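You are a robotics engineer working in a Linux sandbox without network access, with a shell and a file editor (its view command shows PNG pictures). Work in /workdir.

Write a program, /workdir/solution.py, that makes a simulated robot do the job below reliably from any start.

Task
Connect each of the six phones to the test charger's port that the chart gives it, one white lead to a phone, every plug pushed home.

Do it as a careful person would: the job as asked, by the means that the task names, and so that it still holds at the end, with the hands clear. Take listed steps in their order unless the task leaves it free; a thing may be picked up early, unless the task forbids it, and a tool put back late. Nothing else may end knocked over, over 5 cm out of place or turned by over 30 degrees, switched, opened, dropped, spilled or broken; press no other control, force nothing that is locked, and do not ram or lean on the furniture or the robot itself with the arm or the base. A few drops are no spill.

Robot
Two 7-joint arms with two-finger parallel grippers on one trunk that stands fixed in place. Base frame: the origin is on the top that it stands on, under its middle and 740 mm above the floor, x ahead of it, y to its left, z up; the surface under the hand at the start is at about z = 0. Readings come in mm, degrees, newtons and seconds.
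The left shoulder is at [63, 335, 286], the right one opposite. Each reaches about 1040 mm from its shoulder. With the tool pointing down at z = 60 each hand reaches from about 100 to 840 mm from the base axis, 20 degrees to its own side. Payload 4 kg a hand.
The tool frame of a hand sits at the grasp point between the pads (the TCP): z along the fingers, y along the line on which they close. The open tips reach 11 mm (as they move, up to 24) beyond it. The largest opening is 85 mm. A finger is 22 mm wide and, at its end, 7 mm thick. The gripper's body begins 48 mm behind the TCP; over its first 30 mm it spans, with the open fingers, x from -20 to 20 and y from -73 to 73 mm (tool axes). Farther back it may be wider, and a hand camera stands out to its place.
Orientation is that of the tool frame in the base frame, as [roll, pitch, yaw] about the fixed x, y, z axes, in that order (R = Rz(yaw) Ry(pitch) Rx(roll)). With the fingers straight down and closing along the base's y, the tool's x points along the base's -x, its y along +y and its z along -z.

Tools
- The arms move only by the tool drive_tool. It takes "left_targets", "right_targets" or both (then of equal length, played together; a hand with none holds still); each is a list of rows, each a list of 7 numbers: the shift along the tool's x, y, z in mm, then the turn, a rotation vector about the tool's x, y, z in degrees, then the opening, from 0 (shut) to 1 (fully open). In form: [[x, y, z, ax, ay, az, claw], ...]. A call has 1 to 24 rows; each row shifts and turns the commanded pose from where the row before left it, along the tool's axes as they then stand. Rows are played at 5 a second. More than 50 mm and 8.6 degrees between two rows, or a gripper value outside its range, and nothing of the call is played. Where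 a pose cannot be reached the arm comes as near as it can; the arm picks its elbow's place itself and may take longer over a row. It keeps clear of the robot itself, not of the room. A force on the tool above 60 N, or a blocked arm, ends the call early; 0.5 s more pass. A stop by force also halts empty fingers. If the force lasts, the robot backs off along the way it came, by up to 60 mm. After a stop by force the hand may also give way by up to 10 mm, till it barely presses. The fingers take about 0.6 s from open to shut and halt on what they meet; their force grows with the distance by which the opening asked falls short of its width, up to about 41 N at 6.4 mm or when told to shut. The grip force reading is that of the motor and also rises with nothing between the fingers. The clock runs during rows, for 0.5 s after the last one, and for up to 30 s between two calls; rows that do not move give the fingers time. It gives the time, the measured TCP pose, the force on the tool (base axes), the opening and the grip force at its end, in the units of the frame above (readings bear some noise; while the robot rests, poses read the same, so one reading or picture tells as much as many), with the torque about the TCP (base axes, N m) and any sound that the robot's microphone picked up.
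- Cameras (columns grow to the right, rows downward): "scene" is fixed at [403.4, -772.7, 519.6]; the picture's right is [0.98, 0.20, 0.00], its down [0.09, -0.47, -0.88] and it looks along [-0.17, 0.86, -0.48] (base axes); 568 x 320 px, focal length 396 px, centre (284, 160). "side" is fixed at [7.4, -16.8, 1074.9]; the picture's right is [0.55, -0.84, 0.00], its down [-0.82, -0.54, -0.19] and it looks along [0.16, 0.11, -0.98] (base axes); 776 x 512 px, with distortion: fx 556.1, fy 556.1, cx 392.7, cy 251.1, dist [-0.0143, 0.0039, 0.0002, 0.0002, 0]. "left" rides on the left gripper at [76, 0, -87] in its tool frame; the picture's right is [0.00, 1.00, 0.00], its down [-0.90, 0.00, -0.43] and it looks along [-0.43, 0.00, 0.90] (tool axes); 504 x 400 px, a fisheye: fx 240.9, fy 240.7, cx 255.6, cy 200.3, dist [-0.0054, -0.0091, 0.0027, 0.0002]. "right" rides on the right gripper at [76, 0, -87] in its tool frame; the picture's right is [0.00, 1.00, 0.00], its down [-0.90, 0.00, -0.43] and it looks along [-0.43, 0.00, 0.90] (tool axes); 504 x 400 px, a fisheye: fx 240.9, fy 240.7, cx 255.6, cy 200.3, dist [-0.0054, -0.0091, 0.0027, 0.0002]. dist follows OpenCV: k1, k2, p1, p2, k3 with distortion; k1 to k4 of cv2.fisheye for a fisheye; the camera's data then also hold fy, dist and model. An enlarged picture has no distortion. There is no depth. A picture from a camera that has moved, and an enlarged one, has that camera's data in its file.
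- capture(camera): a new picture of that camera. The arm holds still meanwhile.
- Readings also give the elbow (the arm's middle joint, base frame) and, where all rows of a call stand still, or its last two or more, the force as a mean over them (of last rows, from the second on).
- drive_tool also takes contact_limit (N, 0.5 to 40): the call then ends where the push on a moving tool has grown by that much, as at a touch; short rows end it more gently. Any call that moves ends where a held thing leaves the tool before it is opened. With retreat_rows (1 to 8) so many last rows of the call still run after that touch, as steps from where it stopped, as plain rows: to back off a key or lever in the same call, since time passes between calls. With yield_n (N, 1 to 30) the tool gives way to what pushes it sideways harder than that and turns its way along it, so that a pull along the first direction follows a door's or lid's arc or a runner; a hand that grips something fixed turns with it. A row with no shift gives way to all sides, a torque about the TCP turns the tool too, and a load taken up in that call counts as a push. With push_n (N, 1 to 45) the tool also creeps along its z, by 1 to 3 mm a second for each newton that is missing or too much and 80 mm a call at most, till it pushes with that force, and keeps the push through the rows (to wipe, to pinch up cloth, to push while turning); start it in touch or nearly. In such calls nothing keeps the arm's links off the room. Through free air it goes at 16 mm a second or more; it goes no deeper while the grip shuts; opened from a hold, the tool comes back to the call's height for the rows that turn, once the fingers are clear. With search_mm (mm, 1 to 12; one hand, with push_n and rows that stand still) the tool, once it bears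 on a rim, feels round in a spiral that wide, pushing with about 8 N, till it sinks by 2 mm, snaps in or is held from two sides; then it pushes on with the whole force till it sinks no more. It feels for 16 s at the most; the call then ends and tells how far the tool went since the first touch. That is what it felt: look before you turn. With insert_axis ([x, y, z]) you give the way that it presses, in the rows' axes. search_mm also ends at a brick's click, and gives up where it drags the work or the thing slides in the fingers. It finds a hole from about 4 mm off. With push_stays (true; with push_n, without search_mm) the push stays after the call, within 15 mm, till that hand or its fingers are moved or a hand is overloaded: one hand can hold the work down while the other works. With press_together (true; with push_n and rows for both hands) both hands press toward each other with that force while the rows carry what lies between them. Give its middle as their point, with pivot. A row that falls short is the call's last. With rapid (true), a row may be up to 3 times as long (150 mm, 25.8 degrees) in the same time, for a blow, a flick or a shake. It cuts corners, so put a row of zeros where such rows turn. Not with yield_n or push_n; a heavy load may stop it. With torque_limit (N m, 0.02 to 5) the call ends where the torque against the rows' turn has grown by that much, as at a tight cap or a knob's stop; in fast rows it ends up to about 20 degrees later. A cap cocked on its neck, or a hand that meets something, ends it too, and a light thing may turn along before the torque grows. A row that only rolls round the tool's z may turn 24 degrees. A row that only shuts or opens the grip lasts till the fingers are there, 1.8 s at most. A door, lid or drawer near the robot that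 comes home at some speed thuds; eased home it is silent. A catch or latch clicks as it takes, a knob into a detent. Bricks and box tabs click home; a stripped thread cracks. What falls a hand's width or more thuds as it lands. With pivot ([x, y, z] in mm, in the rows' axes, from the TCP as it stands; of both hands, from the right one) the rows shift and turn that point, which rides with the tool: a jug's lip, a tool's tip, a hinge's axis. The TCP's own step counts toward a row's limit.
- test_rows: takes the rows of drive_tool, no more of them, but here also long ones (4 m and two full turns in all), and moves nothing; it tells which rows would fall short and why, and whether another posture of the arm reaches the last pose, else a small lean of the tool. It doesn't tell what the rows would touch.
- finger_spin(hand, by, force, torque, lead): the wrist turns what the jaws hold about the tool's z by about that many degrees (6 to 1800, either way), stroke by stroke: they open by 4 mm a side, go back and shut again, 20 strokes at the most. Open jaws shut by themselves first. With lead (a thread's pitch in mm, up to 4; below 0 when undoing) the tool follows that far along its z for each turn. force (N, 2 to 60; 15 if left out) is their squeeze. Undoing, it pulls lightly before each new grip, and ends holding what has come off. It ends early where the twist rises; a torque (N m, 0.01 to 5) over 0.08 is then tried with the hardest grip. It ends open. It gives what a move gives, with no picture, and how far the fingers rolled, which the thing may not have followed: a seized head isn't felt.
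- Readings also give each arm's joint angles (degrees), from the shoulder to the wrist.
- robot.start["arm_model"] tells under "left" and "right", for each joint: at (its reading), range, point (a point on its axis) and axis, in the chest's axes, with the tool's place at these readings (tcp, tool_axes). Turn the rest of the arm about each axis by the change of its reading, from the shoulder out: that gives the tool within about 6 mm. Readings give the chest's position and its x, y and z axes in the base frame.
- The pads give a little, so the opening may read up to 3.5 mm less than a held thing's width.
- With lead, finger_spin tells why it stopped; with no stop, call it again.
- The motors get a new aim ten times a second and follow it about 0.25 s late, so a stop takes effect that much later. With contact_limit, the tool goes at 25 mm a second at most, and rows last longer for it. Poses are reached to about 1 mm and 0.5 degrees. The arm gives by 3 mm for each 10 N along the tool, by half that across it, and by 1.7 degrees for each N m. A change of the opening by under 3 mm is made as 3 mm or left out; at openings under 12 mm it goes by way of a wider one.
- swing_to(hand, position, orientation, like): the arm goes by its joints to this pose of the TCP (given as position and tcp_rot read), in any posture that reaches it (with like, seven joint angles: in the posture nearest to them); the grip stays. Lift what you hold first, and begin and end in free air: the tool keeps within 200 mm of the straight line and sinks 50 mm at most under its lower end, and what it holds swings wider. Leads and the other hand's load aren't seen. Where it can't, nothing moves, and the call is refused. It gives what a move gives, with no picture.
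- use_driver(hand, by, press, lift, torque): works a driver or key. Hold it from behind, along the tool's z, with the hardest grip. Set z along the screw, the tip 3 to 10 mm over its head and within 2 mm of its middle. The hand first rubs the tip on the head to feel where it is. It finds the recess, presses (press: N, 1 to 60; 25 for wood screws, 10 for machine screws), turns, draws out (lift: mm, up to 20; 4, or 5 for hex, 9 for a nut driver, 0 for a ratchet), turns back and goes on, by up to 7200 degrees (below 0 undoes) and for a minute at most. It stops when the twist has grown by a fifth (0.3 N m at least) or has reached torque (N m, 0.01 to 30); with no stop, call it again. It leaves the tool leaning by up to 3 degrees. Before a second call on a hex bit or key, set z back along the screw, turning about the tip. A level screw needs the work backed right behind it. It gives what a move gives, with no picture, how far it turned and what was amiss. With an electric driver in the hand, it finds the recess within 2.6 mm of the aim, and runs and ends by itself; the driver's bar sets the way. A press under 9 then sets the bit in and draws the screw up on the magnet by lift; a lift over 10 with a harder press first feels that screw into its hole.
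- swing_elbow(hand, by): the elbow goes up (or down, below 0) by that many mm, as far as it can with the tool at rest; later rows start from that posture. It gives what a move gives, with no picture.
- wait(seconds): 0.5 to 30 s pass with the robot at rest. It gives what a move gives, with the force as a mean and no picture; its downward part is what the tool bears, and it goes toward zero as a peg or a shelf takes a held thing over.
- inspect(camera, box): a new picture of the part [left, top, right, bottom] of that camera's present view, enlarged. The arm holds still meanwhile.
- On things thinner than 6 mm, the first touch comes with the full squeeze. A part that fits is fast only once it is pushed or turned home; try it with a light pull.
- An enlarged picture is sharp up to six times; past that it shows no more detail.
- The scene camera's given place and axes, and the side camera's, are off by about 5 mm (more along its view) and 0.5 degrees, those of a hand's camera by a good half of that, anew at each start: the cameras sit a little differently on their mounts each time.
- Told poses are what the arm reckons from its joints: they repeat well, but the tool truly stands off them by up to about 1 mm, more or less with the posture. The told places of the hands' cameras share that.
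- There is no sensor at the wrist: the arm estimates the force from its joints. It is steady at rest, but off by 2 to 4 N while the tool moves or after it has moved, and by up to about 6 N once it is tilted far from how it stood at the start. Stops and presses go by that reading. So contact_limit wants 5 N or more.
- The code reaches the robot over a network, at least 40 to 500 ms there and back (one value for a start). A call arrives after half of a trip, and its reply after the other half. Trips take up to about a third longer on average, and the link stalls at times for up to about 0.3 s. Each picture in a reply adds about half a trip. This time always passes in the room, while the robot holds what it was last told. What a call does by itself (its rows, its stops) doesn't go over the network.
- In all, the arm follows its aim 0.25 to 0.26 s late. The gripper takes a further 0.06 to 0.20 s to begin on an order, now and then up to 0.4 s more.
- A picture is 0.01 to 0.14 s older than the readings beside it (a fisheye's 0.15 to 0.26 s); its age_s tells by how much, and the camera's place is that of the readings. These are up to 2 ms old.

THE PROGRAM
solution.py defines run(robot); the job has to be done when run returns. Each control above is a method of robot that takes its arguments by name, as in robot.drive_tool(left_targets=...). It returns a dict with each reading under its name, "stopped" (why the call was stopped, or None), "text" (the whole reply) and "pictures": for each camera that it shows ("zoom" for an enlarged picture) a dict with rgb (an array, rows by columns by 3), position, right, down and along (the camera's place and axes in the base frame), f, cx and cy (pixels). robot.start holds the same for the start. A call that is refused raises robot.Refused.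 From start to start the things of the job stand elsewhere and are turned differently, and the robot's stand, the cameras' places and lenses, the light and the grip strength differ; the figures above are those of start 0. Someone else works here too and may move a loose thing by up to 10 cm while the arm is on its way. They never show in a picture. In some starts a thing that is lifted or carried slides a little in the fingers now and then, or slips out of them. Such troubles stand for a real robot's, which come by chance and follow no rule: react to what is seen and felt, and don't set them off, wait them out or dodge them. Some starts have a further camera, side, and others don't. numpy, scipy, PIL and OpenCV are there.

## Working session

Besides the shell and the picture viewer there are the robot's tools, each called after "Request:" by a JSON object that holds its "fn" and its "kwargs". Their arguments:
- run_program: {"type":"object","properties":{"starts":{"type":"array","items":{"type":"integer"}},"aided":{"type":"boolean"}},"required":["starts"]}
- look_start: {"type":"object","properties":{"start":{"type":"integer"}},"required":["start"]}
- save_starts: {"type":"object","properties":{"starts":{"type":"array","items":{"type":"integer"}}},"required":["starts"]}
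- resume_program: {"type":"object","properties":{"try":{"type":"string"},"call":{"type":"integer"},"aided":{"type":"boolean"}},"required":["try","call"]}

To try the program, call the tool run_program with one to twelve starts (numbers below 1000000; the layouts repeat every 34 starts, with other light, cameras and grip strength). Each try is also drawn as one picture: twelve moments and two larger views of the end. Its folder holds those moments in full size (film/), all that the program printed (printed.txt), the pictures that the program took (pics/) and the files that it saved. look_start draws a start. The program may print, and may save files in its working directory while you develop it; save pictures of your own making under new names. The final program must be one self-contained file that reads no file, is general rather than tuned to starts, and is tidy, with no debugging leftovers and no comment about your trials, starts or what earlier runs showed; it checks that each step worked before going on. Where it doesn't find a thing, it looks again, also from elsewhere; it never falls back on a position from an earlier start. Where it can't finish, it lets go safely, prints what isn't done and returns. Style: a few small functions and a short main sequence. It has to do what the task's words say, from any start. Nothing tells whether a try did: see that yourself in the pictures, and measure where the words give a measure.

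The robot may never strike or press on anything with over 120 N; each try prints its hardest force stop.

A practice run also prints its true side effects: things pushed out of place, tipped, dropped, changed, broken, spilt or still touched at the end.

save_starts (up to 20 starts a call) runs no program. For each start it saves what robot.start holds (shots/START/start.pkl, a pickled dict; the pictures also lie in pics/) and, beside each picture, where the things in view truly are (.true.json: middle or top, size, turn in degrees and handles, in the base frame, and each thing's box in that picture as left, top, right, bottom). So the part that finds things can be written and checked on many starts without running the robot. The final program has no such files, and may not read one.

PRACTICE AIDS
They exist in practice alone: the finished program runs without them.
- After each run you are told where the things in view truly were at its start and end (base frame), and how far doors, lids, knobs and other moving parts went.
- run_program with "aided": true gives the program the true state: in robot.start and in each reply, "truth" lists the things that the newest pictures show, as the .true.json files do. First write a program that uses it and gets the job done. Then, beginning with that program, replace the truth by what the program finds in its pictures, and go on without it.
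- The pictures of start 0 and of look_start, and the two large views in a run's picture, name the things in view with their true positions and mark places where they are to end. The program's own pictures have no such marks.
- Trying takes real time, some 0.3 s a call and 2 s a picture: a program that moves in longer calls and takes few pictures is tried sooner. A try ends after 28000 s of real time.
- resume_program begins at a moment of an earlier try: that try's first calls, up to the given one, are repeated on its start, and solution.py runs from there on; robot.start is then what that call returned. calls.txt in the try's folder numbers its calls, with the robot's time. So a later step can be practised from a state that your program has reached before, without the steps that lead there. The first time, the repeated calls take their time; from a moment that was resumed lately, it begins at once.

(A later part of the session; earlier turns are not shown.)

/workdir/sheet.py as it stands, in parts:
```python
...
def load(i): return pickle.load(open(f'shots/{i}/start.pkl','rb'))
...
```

View /workdir/v/sheet0.png

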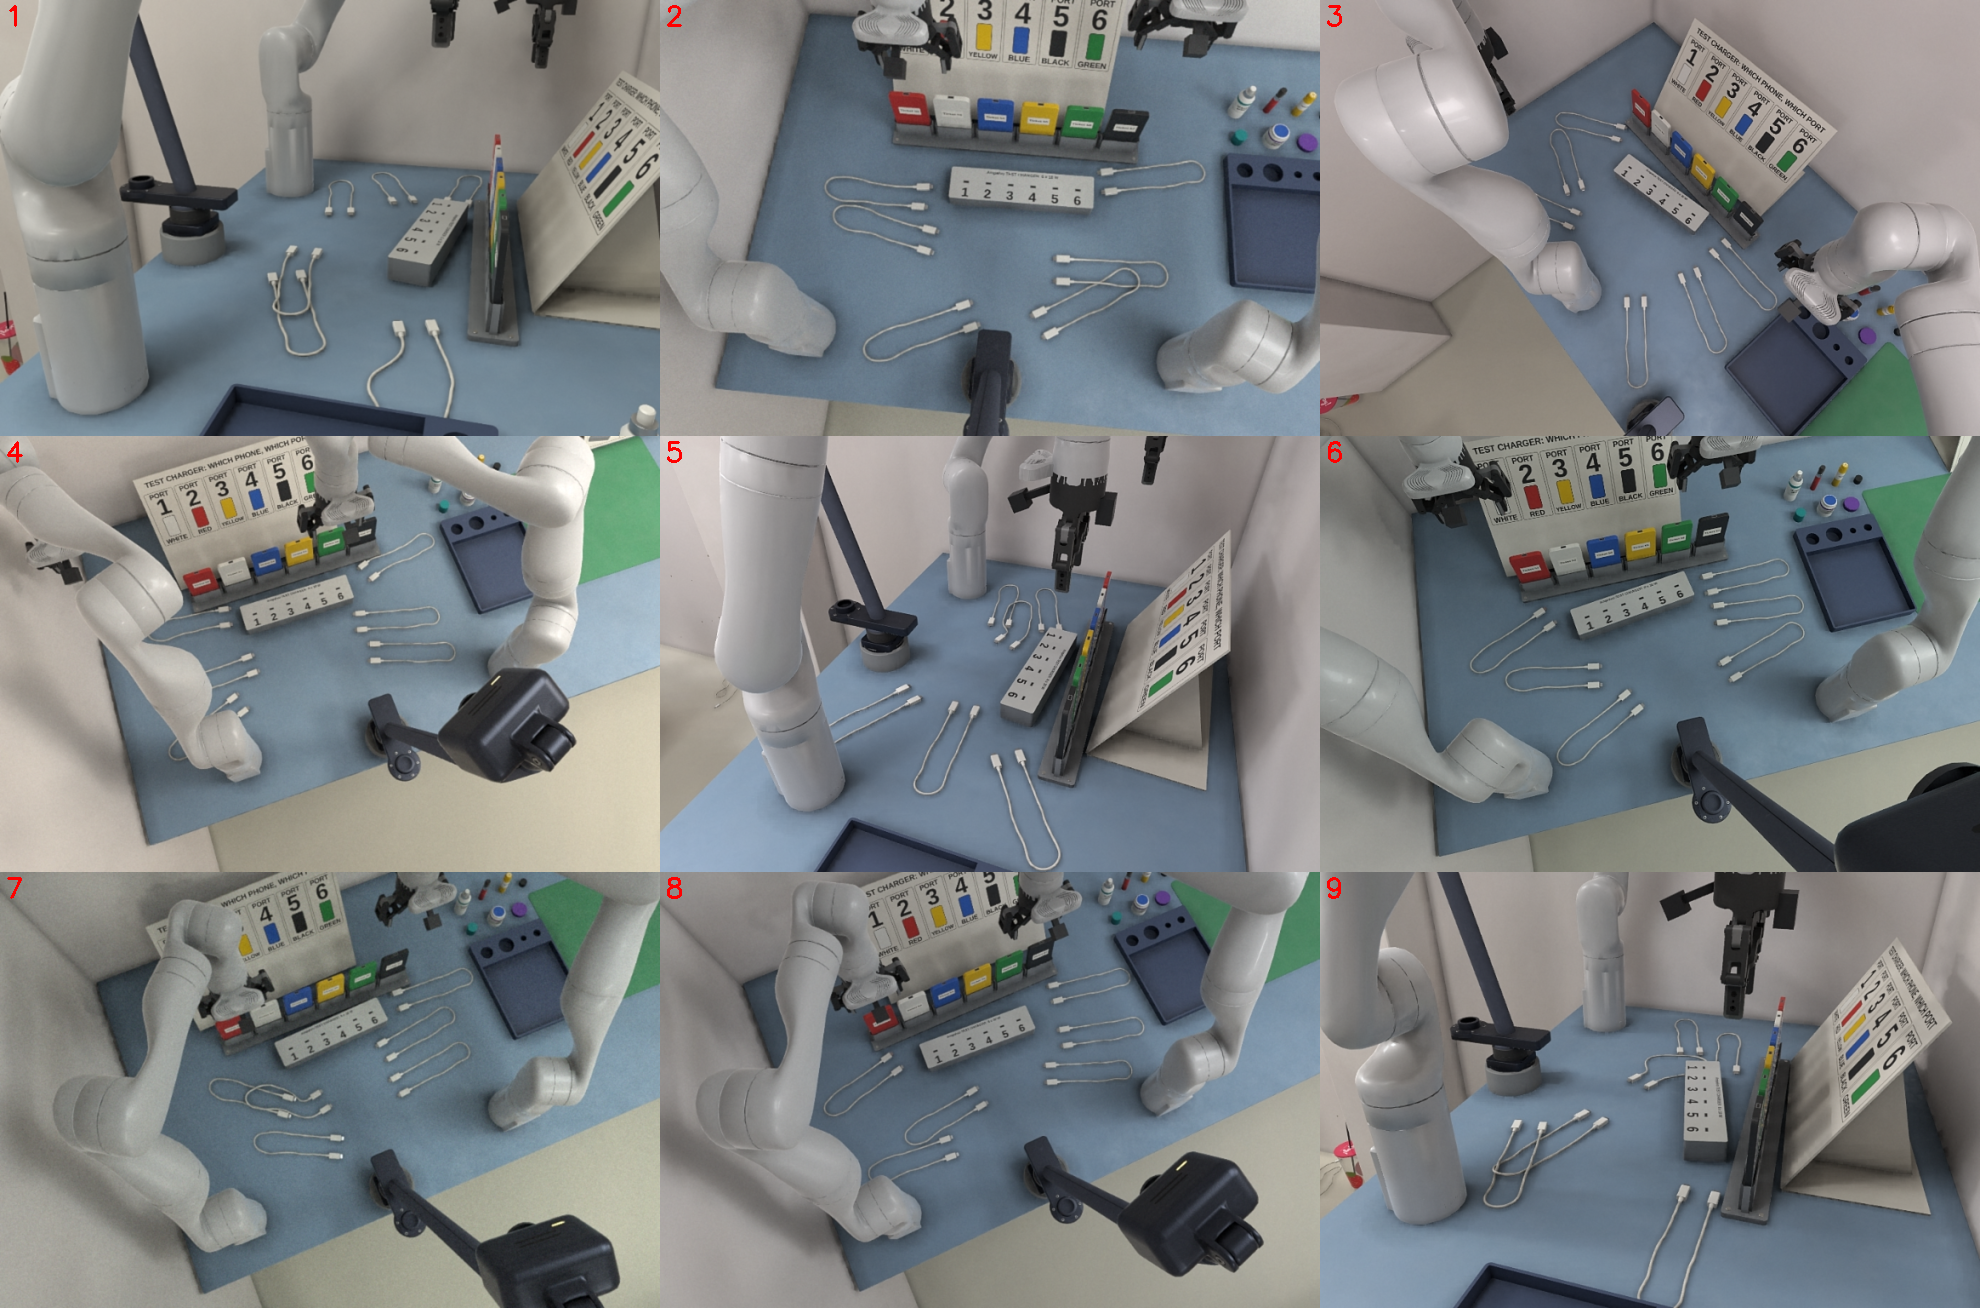

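View /workdir/v/sheet1.png

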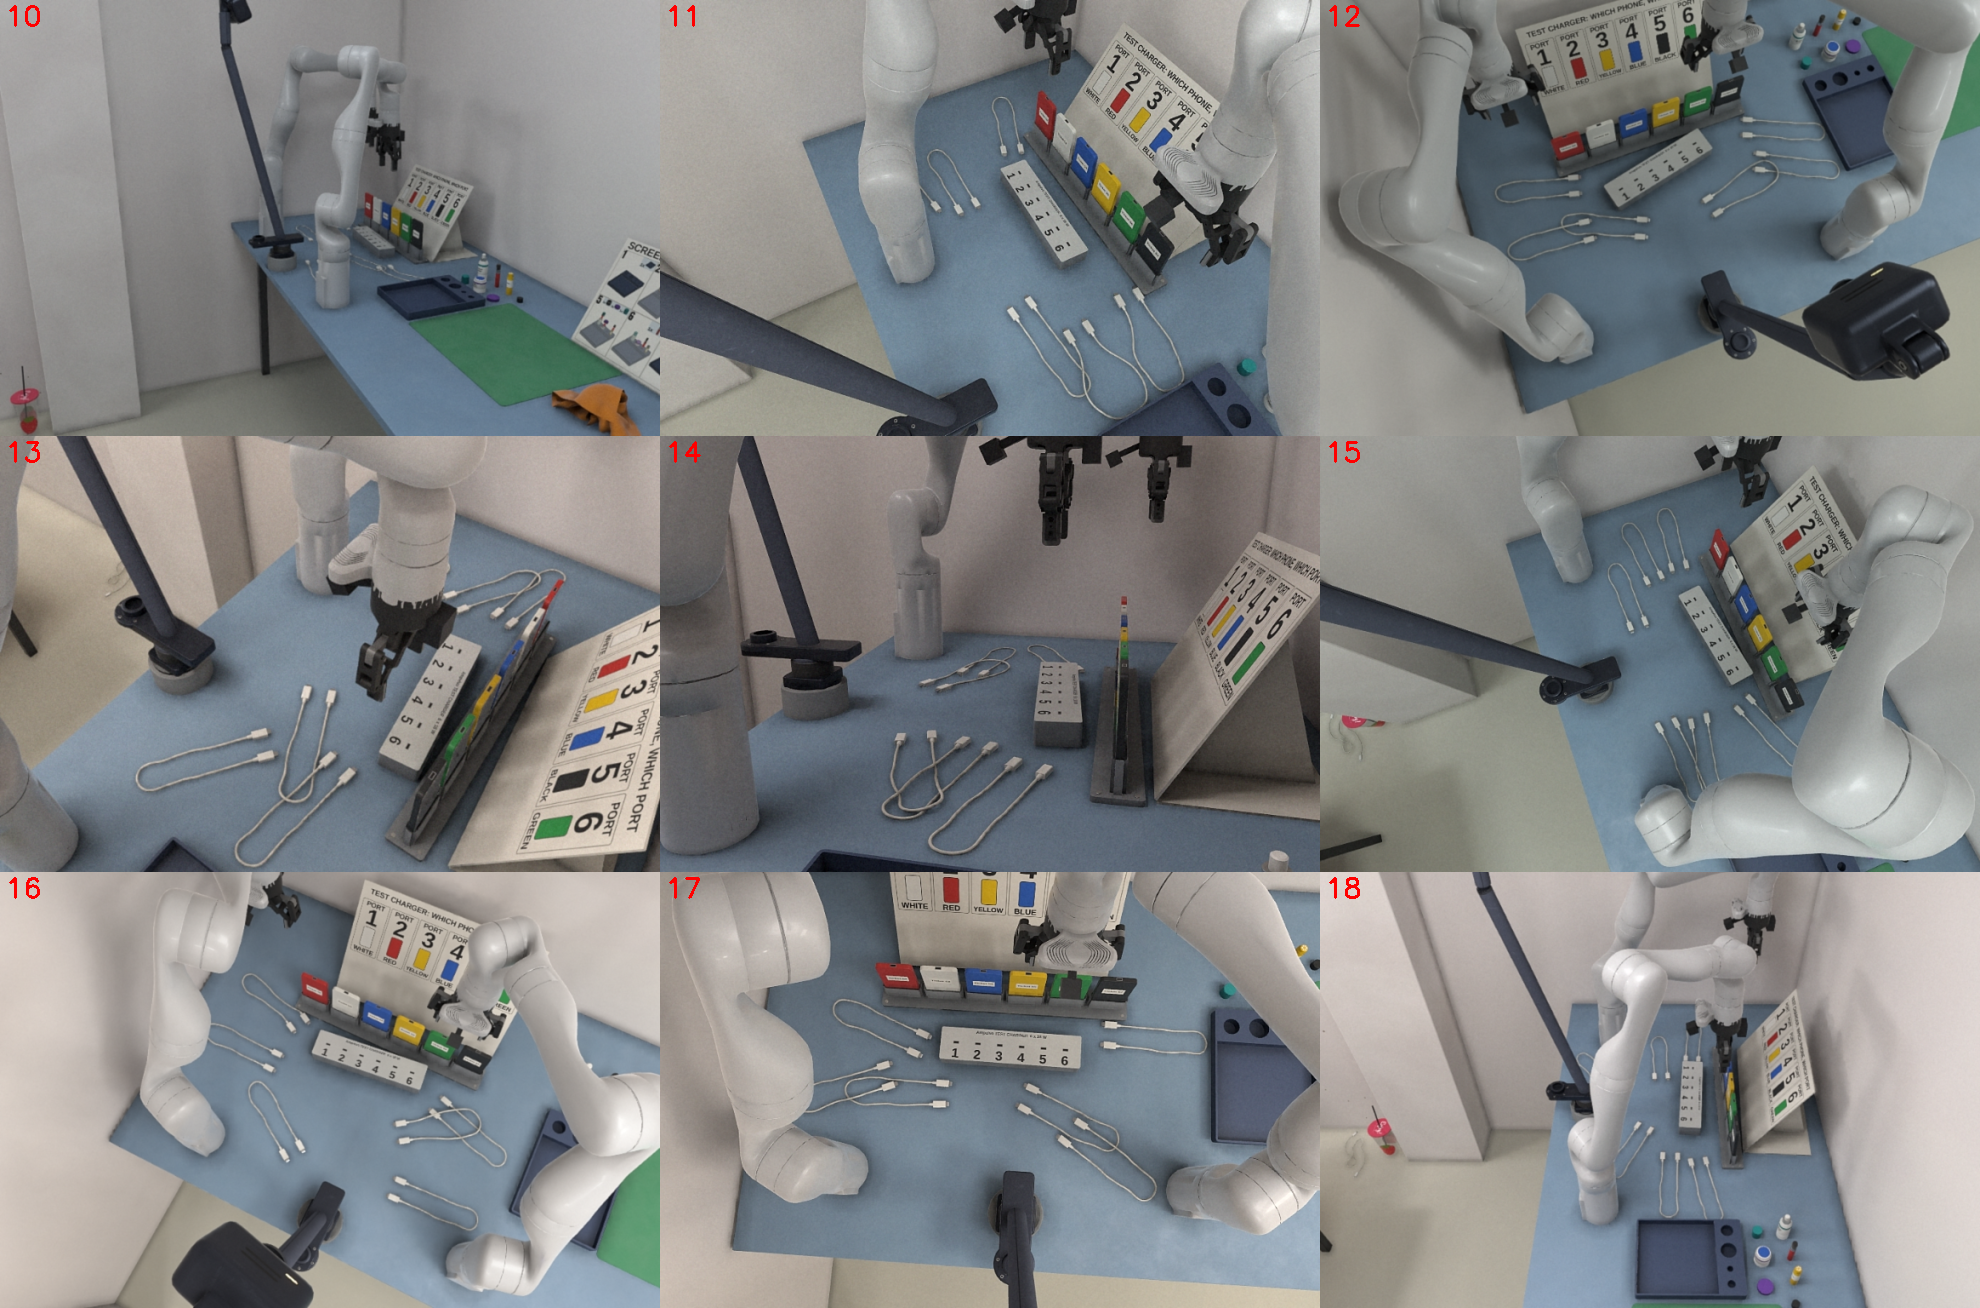

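View /workdir/v/sheet2.png

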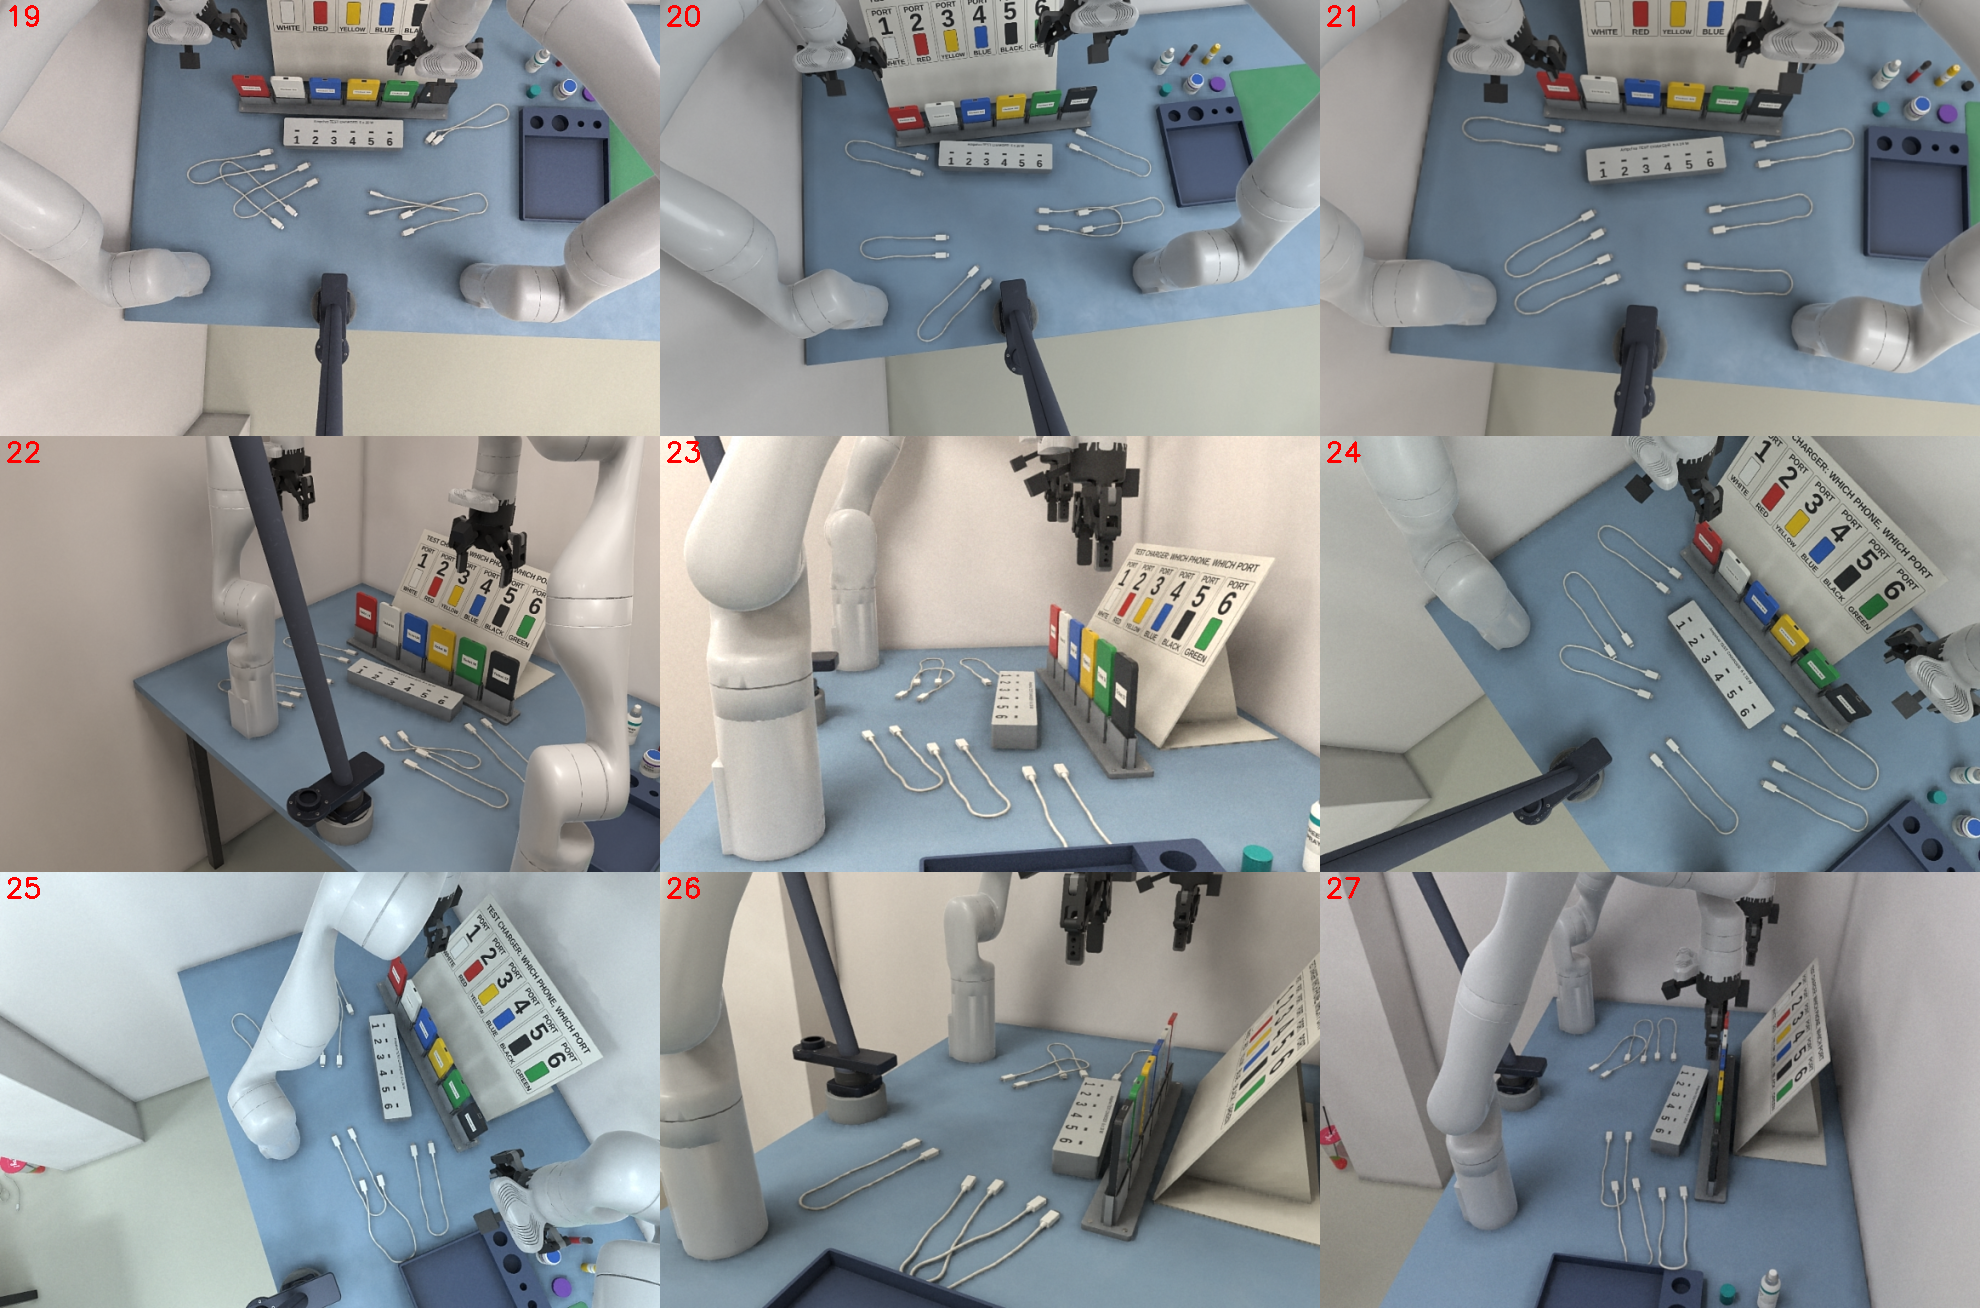

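```bash
cd /workdir; cat > truth.py <<'E'
import json,glob,numpy as np
def things(i):
    out={}
    for f in glob.glob(f'shots/{i}/pics/*.true.json'):
        for t in json.load(open(f))['things']:
            out[(t['name'],tuple(t['centre']))]=t
    return list(out.values())
if __name__=='__main__':
    import cv2
    names=set()
    ims=[]
    for i in range(34):
        T=things(i); names|={t['name'] for t in T}
        im=np.full((300,480,3),255,np.uint8)
        P=lambda p:(int(240-(p[1]-100)*0.35),int(250-p[0]*0.35))
        for s in (1,-1): cv2.circle(im,P([60,330*s]),16,(128,128,128),-1)
        cv2.circle(im,P([0,0]),14,(0,0,0),-1)
        for t in T:
            if 'corners' in t: cv2.polylines(im,[np.array([P(c) for c in t['corners']])],True,(0,150,0))
            else: cv2.circle(im,P(t['centre']),3,(0,0,255),-1)
        cv2.putText(im,f"{i} n={sum('plug' in t['name'] for t in T)}",(5,25),0,0.7,(0,0,255),2); ims.append(im[40:,40:400])
        cv2.putText(ims[-1],f"{i}",(5,25),0,0.7,(0,0,255),2)
    print(names)
    while len(ims)<35: ims.append(ims[0]*0)
    cv2.imwrite('v/lay.png',np.vstack([np.hstack(ims[k:k+5]) for k in range(0,35,5)]))
E
python3 truth.py
```

```text
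{'white charging lead', 'charging lead plug'}
```

View /workdir/v/lay.png

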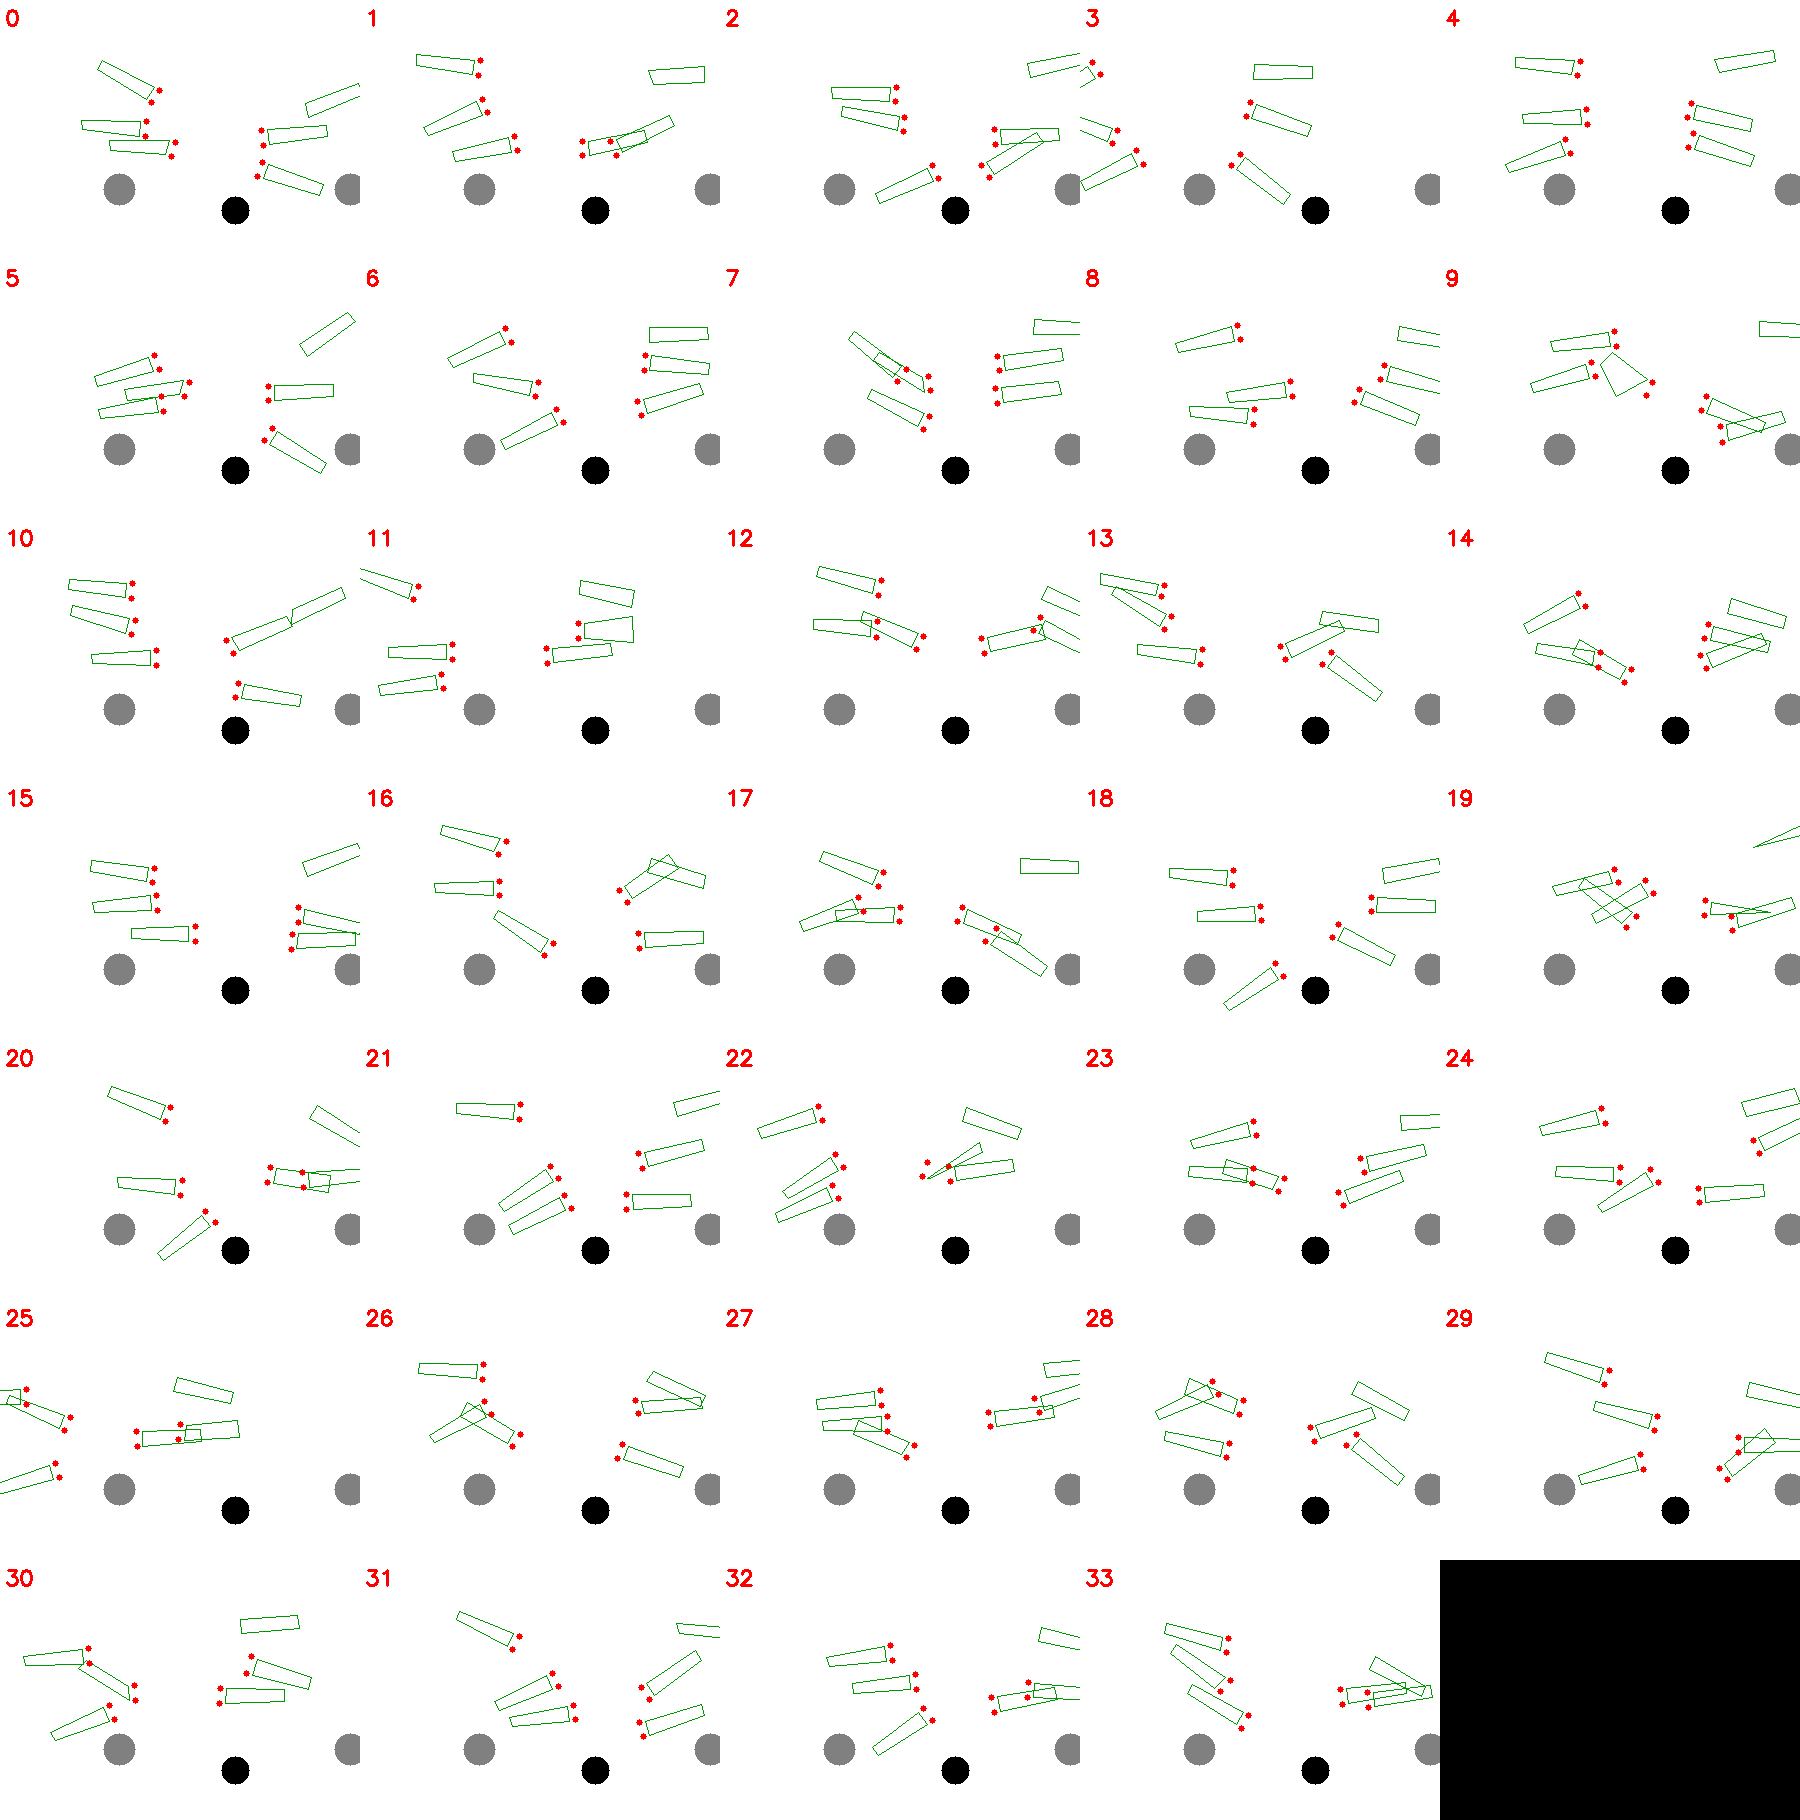

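```bash
cd /workdir; cat > k0.py <<'E'
import pickle,numpy as np
from scipy.spatial.transform import Rotation as Rot
from truth import things
np.set_printoptions(precision=2,suppress=True,linewidth=150)
def load(i): return pickle.load(open(f'shots/{i}/start.pkl','rb'))
def fk(m,q):
    R=np.eye(3);t=np.zeros(3);pts=[];ax=[]
    for a,p,q0,qq in zip(m['axis'],m['point'],m['at'],q):
        a=np.array(a)/np.linalg.norm(a);p=np.array(p)
        pts.append(R@p+t);ax.append(R@a)
        r=Rot.from_rotvec(a*np.radians(qq-q0)).as_matrix()
        t=R@(p-r@p)+t;R=R@r
    return np.array(pts),np.array(ax),R@np.array(m['tcp'])+t,R@np.array(m['tool_axes']).T
for i in (0,5):
  s=load(i)
  for h in('left','right'):
    m=s['arm_model'][h]
    p,a,t,R=fk(m,np.zeros(7));print(h);print(np.c_[p+s['chest position'],a]);print(t,R.ravel())
    p,a,t,R=fk(m,[0,0,0,145,0,0,0]);print('min',np.linalg.norm(p[5]-p[1]))
D=[]
for i in range(34):
    for t in things(i):
        if 'plug' in t['name']:
            c=np.array(t['centre']);D.append((i,*c,np.hypot(c[0]-60,c[1]-330),np.hypot(c[0]-60,c[1]+330),t['yaw'],t['tilt'],*t['foot_top_z']))
D=np.array(D);print(D.min(0),D.max(0))
print(D[np.argsort(D[:,4])[:14]]);print(D[np.argsort(D[:,5])[:5]]);print(D[D[:,9]>8.5])
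E
python3 k0.py
```

```text
left
[[  59.9   330.    157.5     0.      0.     -1.  ]
 [  59.95  335.35  285.8     0.      1.      0.  ]
 [  59.85  341.75  496.16   -0.      0.      1.  ]
 [  59.9   335.32  706.54    0.      1.     -0.  ]
 [  59.84  328.99  914.89    0.      0.      1.  ]
 [  59.92  328.74 1020.88    0.      1.      0.  ]
 [  59.93  328.6  1188.28    0.     -0.      1.  ]]
[  60.04  328.59 1044.58] [-1.  0.  0. -0. -1. -0.  0. -0.  1.]
min 243.25050537822756
right
[[  59.9  -330.    157.5     0.      0.      1.  ]
 [  59.88 -335.32  285.8     0.      1.      0.  ]
 [  59.86 -341.75  496.19    0.     -0.     -1.  ]
 [  59.91 -335.35  706.62    0.      1.     -0.  ]
 [  59.91 -328.97  914.95   -0.     -0.     -1.  ]
 [  59.94 -328.81 1020.92    0.      1.     -0.  ]
 [  59.93 -328.62 1188.32    0.     -0.     -1.  ]]
[  60.02 -328.57 1044.62] [-1. -0. -0.  0. -1.  0. -0.  0.  1.]
min 243.36159293302475
left
[[  60.2   330.1   157.3     0.      0.     -1.  ]
 [  60.23  335.44  285.6    -0.      1.      0.  ]
 [  60.15  341.86  496.     -0.     -0.      1.  ]
 [  60.13  335.47  706.36   -0.      1.      0.  ]
 [  60.14  329.08  914.78   -0.     -0.      1.  ]
 [  60.11  329.   1020.75    0.      1.      0.  ]
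 [  60.13  328.79 1188.15   -0.     -0.      1.  ]]
[  59.93  328.74 1044.65] [-1. -0. -0.  0. -1. -0. -0. -0.  1.]
min 243.26635862900747
right
[[  60.2  -329.9   157.3     0.      0.      1.  ]
 [  60.17 -335.3   285.6    -0.      1.      0.  ]
 [  60.14 -341.67  495.99    0.      0.     -1.  ]
 [  60.2  -335.27  706.39   -0.      1.     -0.  ]
 [  60.17 -328.9   914.8     0.     -0.     -1.  ]
 [  60.17 -328.74 1020.67   -0.      1.      0.  ]
 [  60.12 -328.55 1188.07    0.      0.     -1.  ]]
[  59.94 -328.68 1044.57] [-1. -0. -0.  0. -1. -0. -0. -0.  1.]
min 243.39341979156484
[   0.     40.   -243.      4.     86.15  178.47 -145.     87.      0.      8.  ] [  33.    426.    636.      7.    630.06 1031.25  124.     91.      0.     13.  ]
[[ 30.   145.   344.     4.    86.15 679.34  22.    90.     0.     8.  ]
 [ 22.   147.   333.     4.    87.05 668.68  24.    90.     0.     8.  ]
 [  4.   162.   298.     4.   106.9  636.23  20.    90.     0.     8.  ]
 [  3.   126.   239.     4.   112.41 572.81 -38.    90.     0.     8.  ]
 [ 28.   149.   254.     4.   117.03 590.74 -14.    90.     0.     8.  ]
 [ 11.   118.   432.     4.   117.34 764.2    8.    90.     0.     8.  ]
 [ 22.   185.   350.     4.   126.59 691.39  24.    90.     0.     8.  ]
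 [ 13.   187.   327.     4.   127.04 669.16  -7.    90.     0.     8.  ]
 [ 30.   184.   360.     4.   127.58 701.05  22.    90.     0.     8.  ]
 [ 25.   181.   280.     4.   130.92 621.89   3.    90.     0.     8.  ]
 [ 33.   120.   211.     4.   133.27 544.32 -31.    90.     0.     8.  ]
 [  4.   201.   312.     4.   142.14 657.3   20.    90.     0.     8.  ]
 [ 30.   199.   284.     4.   146.41 629.54   6.    90.     0.     8.  ]
 [ 11.   159.   439.     4.   147.25 775.35   8.    90.     0.     8.  ]]
[[  20.    179.   -197.      4.    540.27  178.47    5.     90.      0.      8.  ]
 [  15.    116.   -160.      4.    493.19  178.99    8.     90.      0.      8.  ]
 [  29.     86.   -151.      4.    481.7   180.88   36.     90.      0.      8.  ]
 [  29.    165.   -182.      4.    522.66  181.46   -1.     90.      0.      8.  ]
 [  32.    207.   -208.      4.    557.72  191.03   -4.     90.      0.      8.  ]]
[[   2.    188.   -115.      4.    463.04  250.22    3.     88.      0.      9.  ]
 [   9.    124.   -130.      4.    464.43  209.99   18.     87.      0.      9.  ]
 [  12.    310.    221.      4.    272.73  605.06   -7.     87.      0.      9.  ]
 [  19.    180.    138.      4.    226.42  483.14  -37.     88.      0.      9.  ]
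 [  19.    211.    109.      4.    267.66  464.24  -38.     87.      0.      9.  ]
 [  19.    308.    161.      4.    300.11  550.08   12.     88.      0.      9.  ]
 [  19.    211.   -160.      4.    512.74  227.38   26.     87.      0.      9.  ]
 [  19.    213.    -85.      7.    442.31  288.85 -145.     90.      0.     13.  ]
 [  19.    255.    -86.      7.    459.44  312.35  124.     90.      0.     13.  ]
 [  25.    301.    597.      4.    359.68  957.82    0.     87.      0.      9.  ]
 [  27.    279.   -241.      4.    611.56  236.39   18.     87.      0.      9.  ]]
```

```bash
cd /workdir; cat > lib0.py <<'E'
import numpy as np, time, pickle
from scipy.spatial.transform import Rotation as Rot
np.set_printoptions(precision=2,suppress=True,linewidth=150)
def frame(z,x):
    z=np.array(z,float);z/=np.linalg.norm(z);x=np.array(x,float);x-=z*(x@z);x/=np.linalg.norm(x)
    return np.c_[x,np.cross(z,x),z]
class B:
    def __init__(s,robot):
        s.r=robot;s.s=robot.start;s.claw={h:min(1,s.s[h+'_opening']/85) for h in('left','right')};s.n=0
    def pose(s,h): return np.array(s.s[h+'_position']),Rot.from_euler('xyz',s.s[h+'_tcp_rot'],degrees=True).as_matrix()
    def call(s,name,**k):
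        t=time.time();r=getattr(s.r,name)(**k)
        if 'left_position' in r: s.s=r
        s.dt=time.time()-t
        return r
    def rows(s,h,p,R,claw,step=40,turn=7):
        p0,R0=s.pose(h);p=np.array(p,float)
        rv=Rot.from_matrix(R0.T@R).as_rotvec()
        n=int(max(1,np.ceil(np.linalg.norm(p-p0)/step),np.ceil(np.degrees(np.linalg.norm(rv))/turn)))
        return [[*((R0@Rot.from_rotvec(rv*i/n).as_matrix()).T@(p-p0)/n),*np.degrees(rv/n),claw] for i in range(n)]
    def move(s,h,p=None,R=None,claw=None,step=40,turn=7,**k):
        p0,R0=s.pose(h)
        if p is None:p=p0
        if R is None:R=R0
        if claw is not None:s.claw[h]=claw
        rows=s.rows(h,p,R,s.claw[h],step,turn)
        for i in range(0,len(rows),24):
            r=s.call('drive_tool',**{h+'_targets':[[float(v) for v in w] for w in rows[i:i+24]]},**k)
            if r['stopped']:break
        p1,R1=s.pose(h)
        print(h,'to',np.array(p),'err',p1-p,round(np.degrees(Rot.from_matrix(R1.T@R).magnitude()),2),'F',r[h+'_contact_force'],'open',r[h+'_opening'],r[h+'_grasp_force'],'q',r[h+'_joint angles'],r['stopped'],'t',r['clock'],round(s.dt,1),list(r.get('pictures',{})))
        return r
    def pic(s,cam,box=None,name=None):
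        r=s.call('capture',camera=cam) if box is None else s.call('inspect',camera=cam,box=[int(b) for b in box])
        v=r['pictures']['zoom' if box is not None else cam]
        print('pic',cam,box,v['rgb'].shape,v['f'],v['cx'],v['cy'],round(s.dt,1))
        if name: pickle.dump((v,{k:x for k,x in s.s.items() if k not in('pictures','text')}),open(name+'.pkl','wb'))
        return v
def proj(v,P):
    d=np.asarray(P,float)-v['position'];x,y,z=d@v['right'],d@v['down'],d@v['along']
    if v.get('model')=='fisheye':
        r=np.hypot(x,y);t=np.arctan2(r,z);k=v['dist'];s=t*(1+k[0]*t**2+k[1]*t**4+k[2]*t**6+k[3]*t**8)/np.maximum(r,1e-9)
    else: s=1/z
    return np.stack([v['cx']+v['f']*x*s,v['cy']+v.get('fy',v['f'])*y*s],-1)
E
cat > solution.py <<'E'
import sys,os
sys.path.insert(0,'/workdir')
print(os.getcwd())
from lib0 import *
def run(robot):
    b=B(robot)
    D=frame([0,0,-1],[-1,0,0])
    b.move('right',[270,-60,220],D)
    r=b.s; print(r['text'])
    v=b.pic('right',name='a')
    def zoom(cam,v,P,w,name=None):
        c=proj(v,P);b.pic(cam,[c[0]-w,c[1]-w*.8,c[0]+w,c[1]+w*.8],name)
    b.pic('right',[0,0,504,400])
    zoom('right',v,[300,0,30],60)
    zoom('right',v,[380,-30,150],60)
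    b.move('right',[230,-78,60],frame([0,0,-1],[0,1,0]))
    v=b.pic('right')
    zoom('right',v,[206,-78,4],60)
    zoom('right',v,[227,-78,4],30)
    b.pic('scene',[200,50,360,230])
    print(b.s['text'])
E
```

```text
(no output)
```

Request:
{"fn": "run_program", "kwargs": {"starts": [0]}}

```text
start 0: the program ran to its end; ended at 6 s after 10 calls; force stops 0; side effects: none; picture: runs/003_start0/film.png
truly, at the start (base frame, mm): white charging lead middle [184.0, 283.0, 2.0]; charging lead plug middle [154.0, 182.0, 4.0], turned -16.0 degrees; charging lead plug middle [194.0, 170.0, 4.0], turned -16.0 degrees; white charging lead middle [239.0, 362.0, 2.0]; charging lead plug middle [210.0, 256.0, 4.0], turned -4.0 degrees; charging lead plug middle [252.0, 252.0, 4.0], turned -4.0 degrees; white charging lead middle [379.0, 320.0, 2.0]; charging lead plug middle [306.0, 240.0, 4.0], turned -34.0 degrees; charging lead plug middle [341.0, 216.0, 4.0], turned -34.0 degrees; white charging lead middle [82.0, -174.0, 2.0]; charging lead plug middle [97.0, -65.0, 4.0], turned -19.0 degrees; charging lead plug middle [136.0, -79.0, 4.0], turned -19.0 degrees; white charging lead middle [217.0, -187.0, 2.0]; charging lead plug middle [185.0, -81.0, 4.0], turned 6.0 degrees; charging lead plug middle [227.0, -77.0, 4.0], turned 6.0 degrees; white charging lead middle [315.0, -290.0, 2.0]
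truly, at the end (base frame, mm): white charging lead middle [184.0, 283.0, 2.0]; charging lead plug middle [154.0, 182.0, 4.0], turned -16.0 degrees; charging lead plug middle [194.0, 170.0, 4.0], turned -16.0 degrees; white charging lead middle [239.0, 362.0, 2.0]; charging lead plug middle [210.0, 256.0, 4.0], turned -4.0 degrees; charging lead plug middle [252.0, 252.0, 4.0], turned -4.0 degrees; white charging lead middle [379.0, 320.0, 2.0]; charging lead plug middle [306.0, 240.0, 4.0], turned -34.0 degrees; charging lead plug middle [341.0, 216.0, 4.0], turned -34.0 degrees; white charging lead middle [82.0, -174.0, 2.0]; charging lead plug middle [97.0, -65.0, 4.0], turned -19.0 degrees; charging lead plug middle [136.0, -79.0, 4.0], turned -19.0 degrees; white charging lead middle [217.0, -187.0, 2.0]; charging lead plug middle [185.0, -81.0, 4.0], turned 6.0 degrees; charging lead plug middle [227.0, -77.0, 4.0], turned 6.0 degrees; white charging lead middle [315.0, -290.0, 2.0]
 0.1, -180.0]
left_contact_force: [0.0, 0.0, 0.0]
left_ft_torque: [0.0, 0.01, 0.0]
left_opening: 85.0
left_grasp_force: 0.0
left_joint angles: [32.2, 23.4, 62.9, 84.3, -20.8, 84.8, -149.4]
left_elbow: [211.0, 245.9, 670.1]
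right_position: [270.0, -60.3, 220.5]
right_tcp_rot: [180.0, 0.2, -179.9]
right_contact_force: [1.3, -0.2, 0.7]
right_ft_torque: [0.03, 0.27, -0.11]
right_opening: 85.0
right_grasp_force: 0.1
right_joint angles: [34.6, 11.7, -20.6, 111.6, 5.0, 57.4, 122.6]
right_elbow: [131.9, -288.0, 698.0]
right joints allow a turn about the tool's z of: [310.0, -120.0]
chest position: [-0.1, -0.0, 285.8]
chest axes: [[1.0, 0.0, 0.0], [0.0, 1.0, 0.0], [0.0, 0.0, 1.0]]
pic right None (400, 504, 3) 240.9 255.6 200.3 0.6
pic right [0, 0, 504, 400] (504, 504, 3) 117.5 251.8 251.8 0.5
pic right [np.float64(243.88531834856576), np.float64(133.01714450485645), np.float64(363.88531834856576), np.float64(229.01714450485645)] (504, 504, 3) 921.3 49.2 335.3 0.5
pic right [np.float64(226.05556215955932), np.float64(253.34031499493835), np.float64(346.0555621595593), np.float64(349.34031499493835)] (504, 504, 3) 834.5 118.9 -158.4 0.5
right to [230 -78  60] err [ 0.1 -0.3  0.2] 0.14 F [0.0, 0.8, 1.5] open 85.0 0.0 q [57.0, 26.5, 1.7, 132.0, -2.2, 21.5, 36.5] None t 5.4 2.1 []
pic right None (400, 504, 3) 240.9 255.6 200.3 0.7
pic right [np.float64(158.67638673859886), np.float64(163.42810876218988), np.float64(278.67638673859886), np.float64(259.4281087621899)] (504, 504, 3) 942.9 414.1 205.4 0.5
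pic right [np.float64(219.54881222426368), np.float64(187.45196869103708), np.float64(279.54881222426366), np.float64(235.45196869103708)] (504, 504, 3) 1880.2 304.8 166.5 0.5
pic scene [200, 50, 360, 230] (320, 568, 3) 703.7 291.1 195.6 0.3
clock: 5.4
left_position: [483.5, 399.7, 330.2]
left_tcp_rot: [-180.0, 0.1, -180.0]
left_contact_force: [0.1, 0.0, 0.0]
left_ft_torque: [0.0, 0.0, 0.0]
left_opening: 85.0
left_grasp_force: 0.0
left_joint angles: [32.2, 23.4, 62.9, 84.3, -20.8, 84.8, -149.4]
left_elbow: [210.0, 245.9, 669.8]
right_position: [230.1, -78.3, 60.2]
right_tcp_rot: [-180.0, -0.1, 89.9]
right_contact_force: [0.0, 0.8, 1.5]
right_ft_torque: [0.02, -0.1, 0.03]
right_opening: 85.0
right_grasp_force: 0.0
right_joint angles: [57.0, 26.5, 1.7, 132.0, -2.2, 21.5, 36.5]
right_elbow: [167.1, -175.0, 662.0]
right joints allow a turn about the tool's z of: [280.0, -220.0]
chest position: [-0.1, -0.0, 285.8]
chest axes: [[1.0, 0.0, 0.0], [0.0, 1.0, 0.0], [0.0, 0.0, 1.0]]
```

```bash
cd /workdir; ls -R runs | head -60; cat runs/003_start0/calls.txt; head -5 runs/003_start0/printed.txt; cat > mont.py <<'E'
import sys,cv2,numpy as np
def mont(ims,out,cols=3,w=504,h=504,labels=None):
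    T=[]
    for k,im in enumerate(ims):
        lab=labels[k] if labels else ''
        if isinstance(im,str): lab=lab or im.split('/')[-1][:-4]; im=cv2.imread(im)
        s=min(w/im.shape[1],h/im.shape[0]);im=cv2.resize(im,None,fx=s,fy=s,interpolation=cv2.INTER_AREA if s<1 else cv2.INTER_CUBIC)
        t=np.zeros((h,w,3),np.uint8);t[:min(h,im.shape[0]),:min(w,im.shape[1])]=im[:h,:w]
        cv2.putText(t,str(lab),(3,15),0,0.5,(0,0,255),1);T.append(t)
    while len(T)%cols:T.append(T[0]*0)
    cv2.imwrite(out,np.vstack([np.hstack(T[k:k+cols]) for k in range(0,len(T),cols)]))
if __name__=='__main__':
    a=sys.argv[1:];cols=3;w=h=504
    if a[0][0].isdigit() and ',' in a[0]: cols,w,h=map(int,a.pop(0).split(','))
    mont(a,'v/m.png',cols,w,h)
E
python3 mont.py $(ls runs/003_start0/pics/*.png | grep -v 000_)
```

```text
runs:
003_start0

runs/003_start0:
a.pkl
calls.txt
film
film.png
pics
printed.txt
solution.py

runs/003_start0/film:
00_0s.png
01_0s.png
02_0s.png
03_5s.png
04_5s.png
05_5s.png
06_5s.png
07_5s.png
08_5s.png
09_6s.png
10_6s.png
11_6s.png

runs/003_start0/pics:
000_left.json
000_left.png
000_right.json
000_right.png
000_scene.json
000_scene.png
000_side.json
000_side.png
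002_right.json
002_right.png
003_zoom.json
003_zoom.png
004_zoom.json
004_zoom.png
005_zoom.json
005_zoom.png
008_right.json
008_right.png
009_zoom.json
009_zoom.png
010_zoom.json
010_zoom.png
011_zoom.json
011_zoom.png
1 1.7 s drive_tool
2 1.8 s capture
3 1.9 s inspect
4 2.0 s inspect
5 2.1 s inspect
6 5.4 s drive_tool
7 5.5 s capture
8 5.6 s inspect
9 5.7 s inspect
10 5.8 s inspect
/workdir/runs/003_start0
right to [270 -60 220] err [ 0.  -0.3  0.5] 0.22 F [1.3, -0.2, 0.7] open 85.0 0.1 q [34.6, 11.7, -20.6, 111.6, 5.0, 57.4, 122.6] None t 1.7 1.2 []
clock: 1.7
left_position: [483.5, 399.7, 330.1]
left_tcp_rot: [-180.0, 0.1, -180.0]
```

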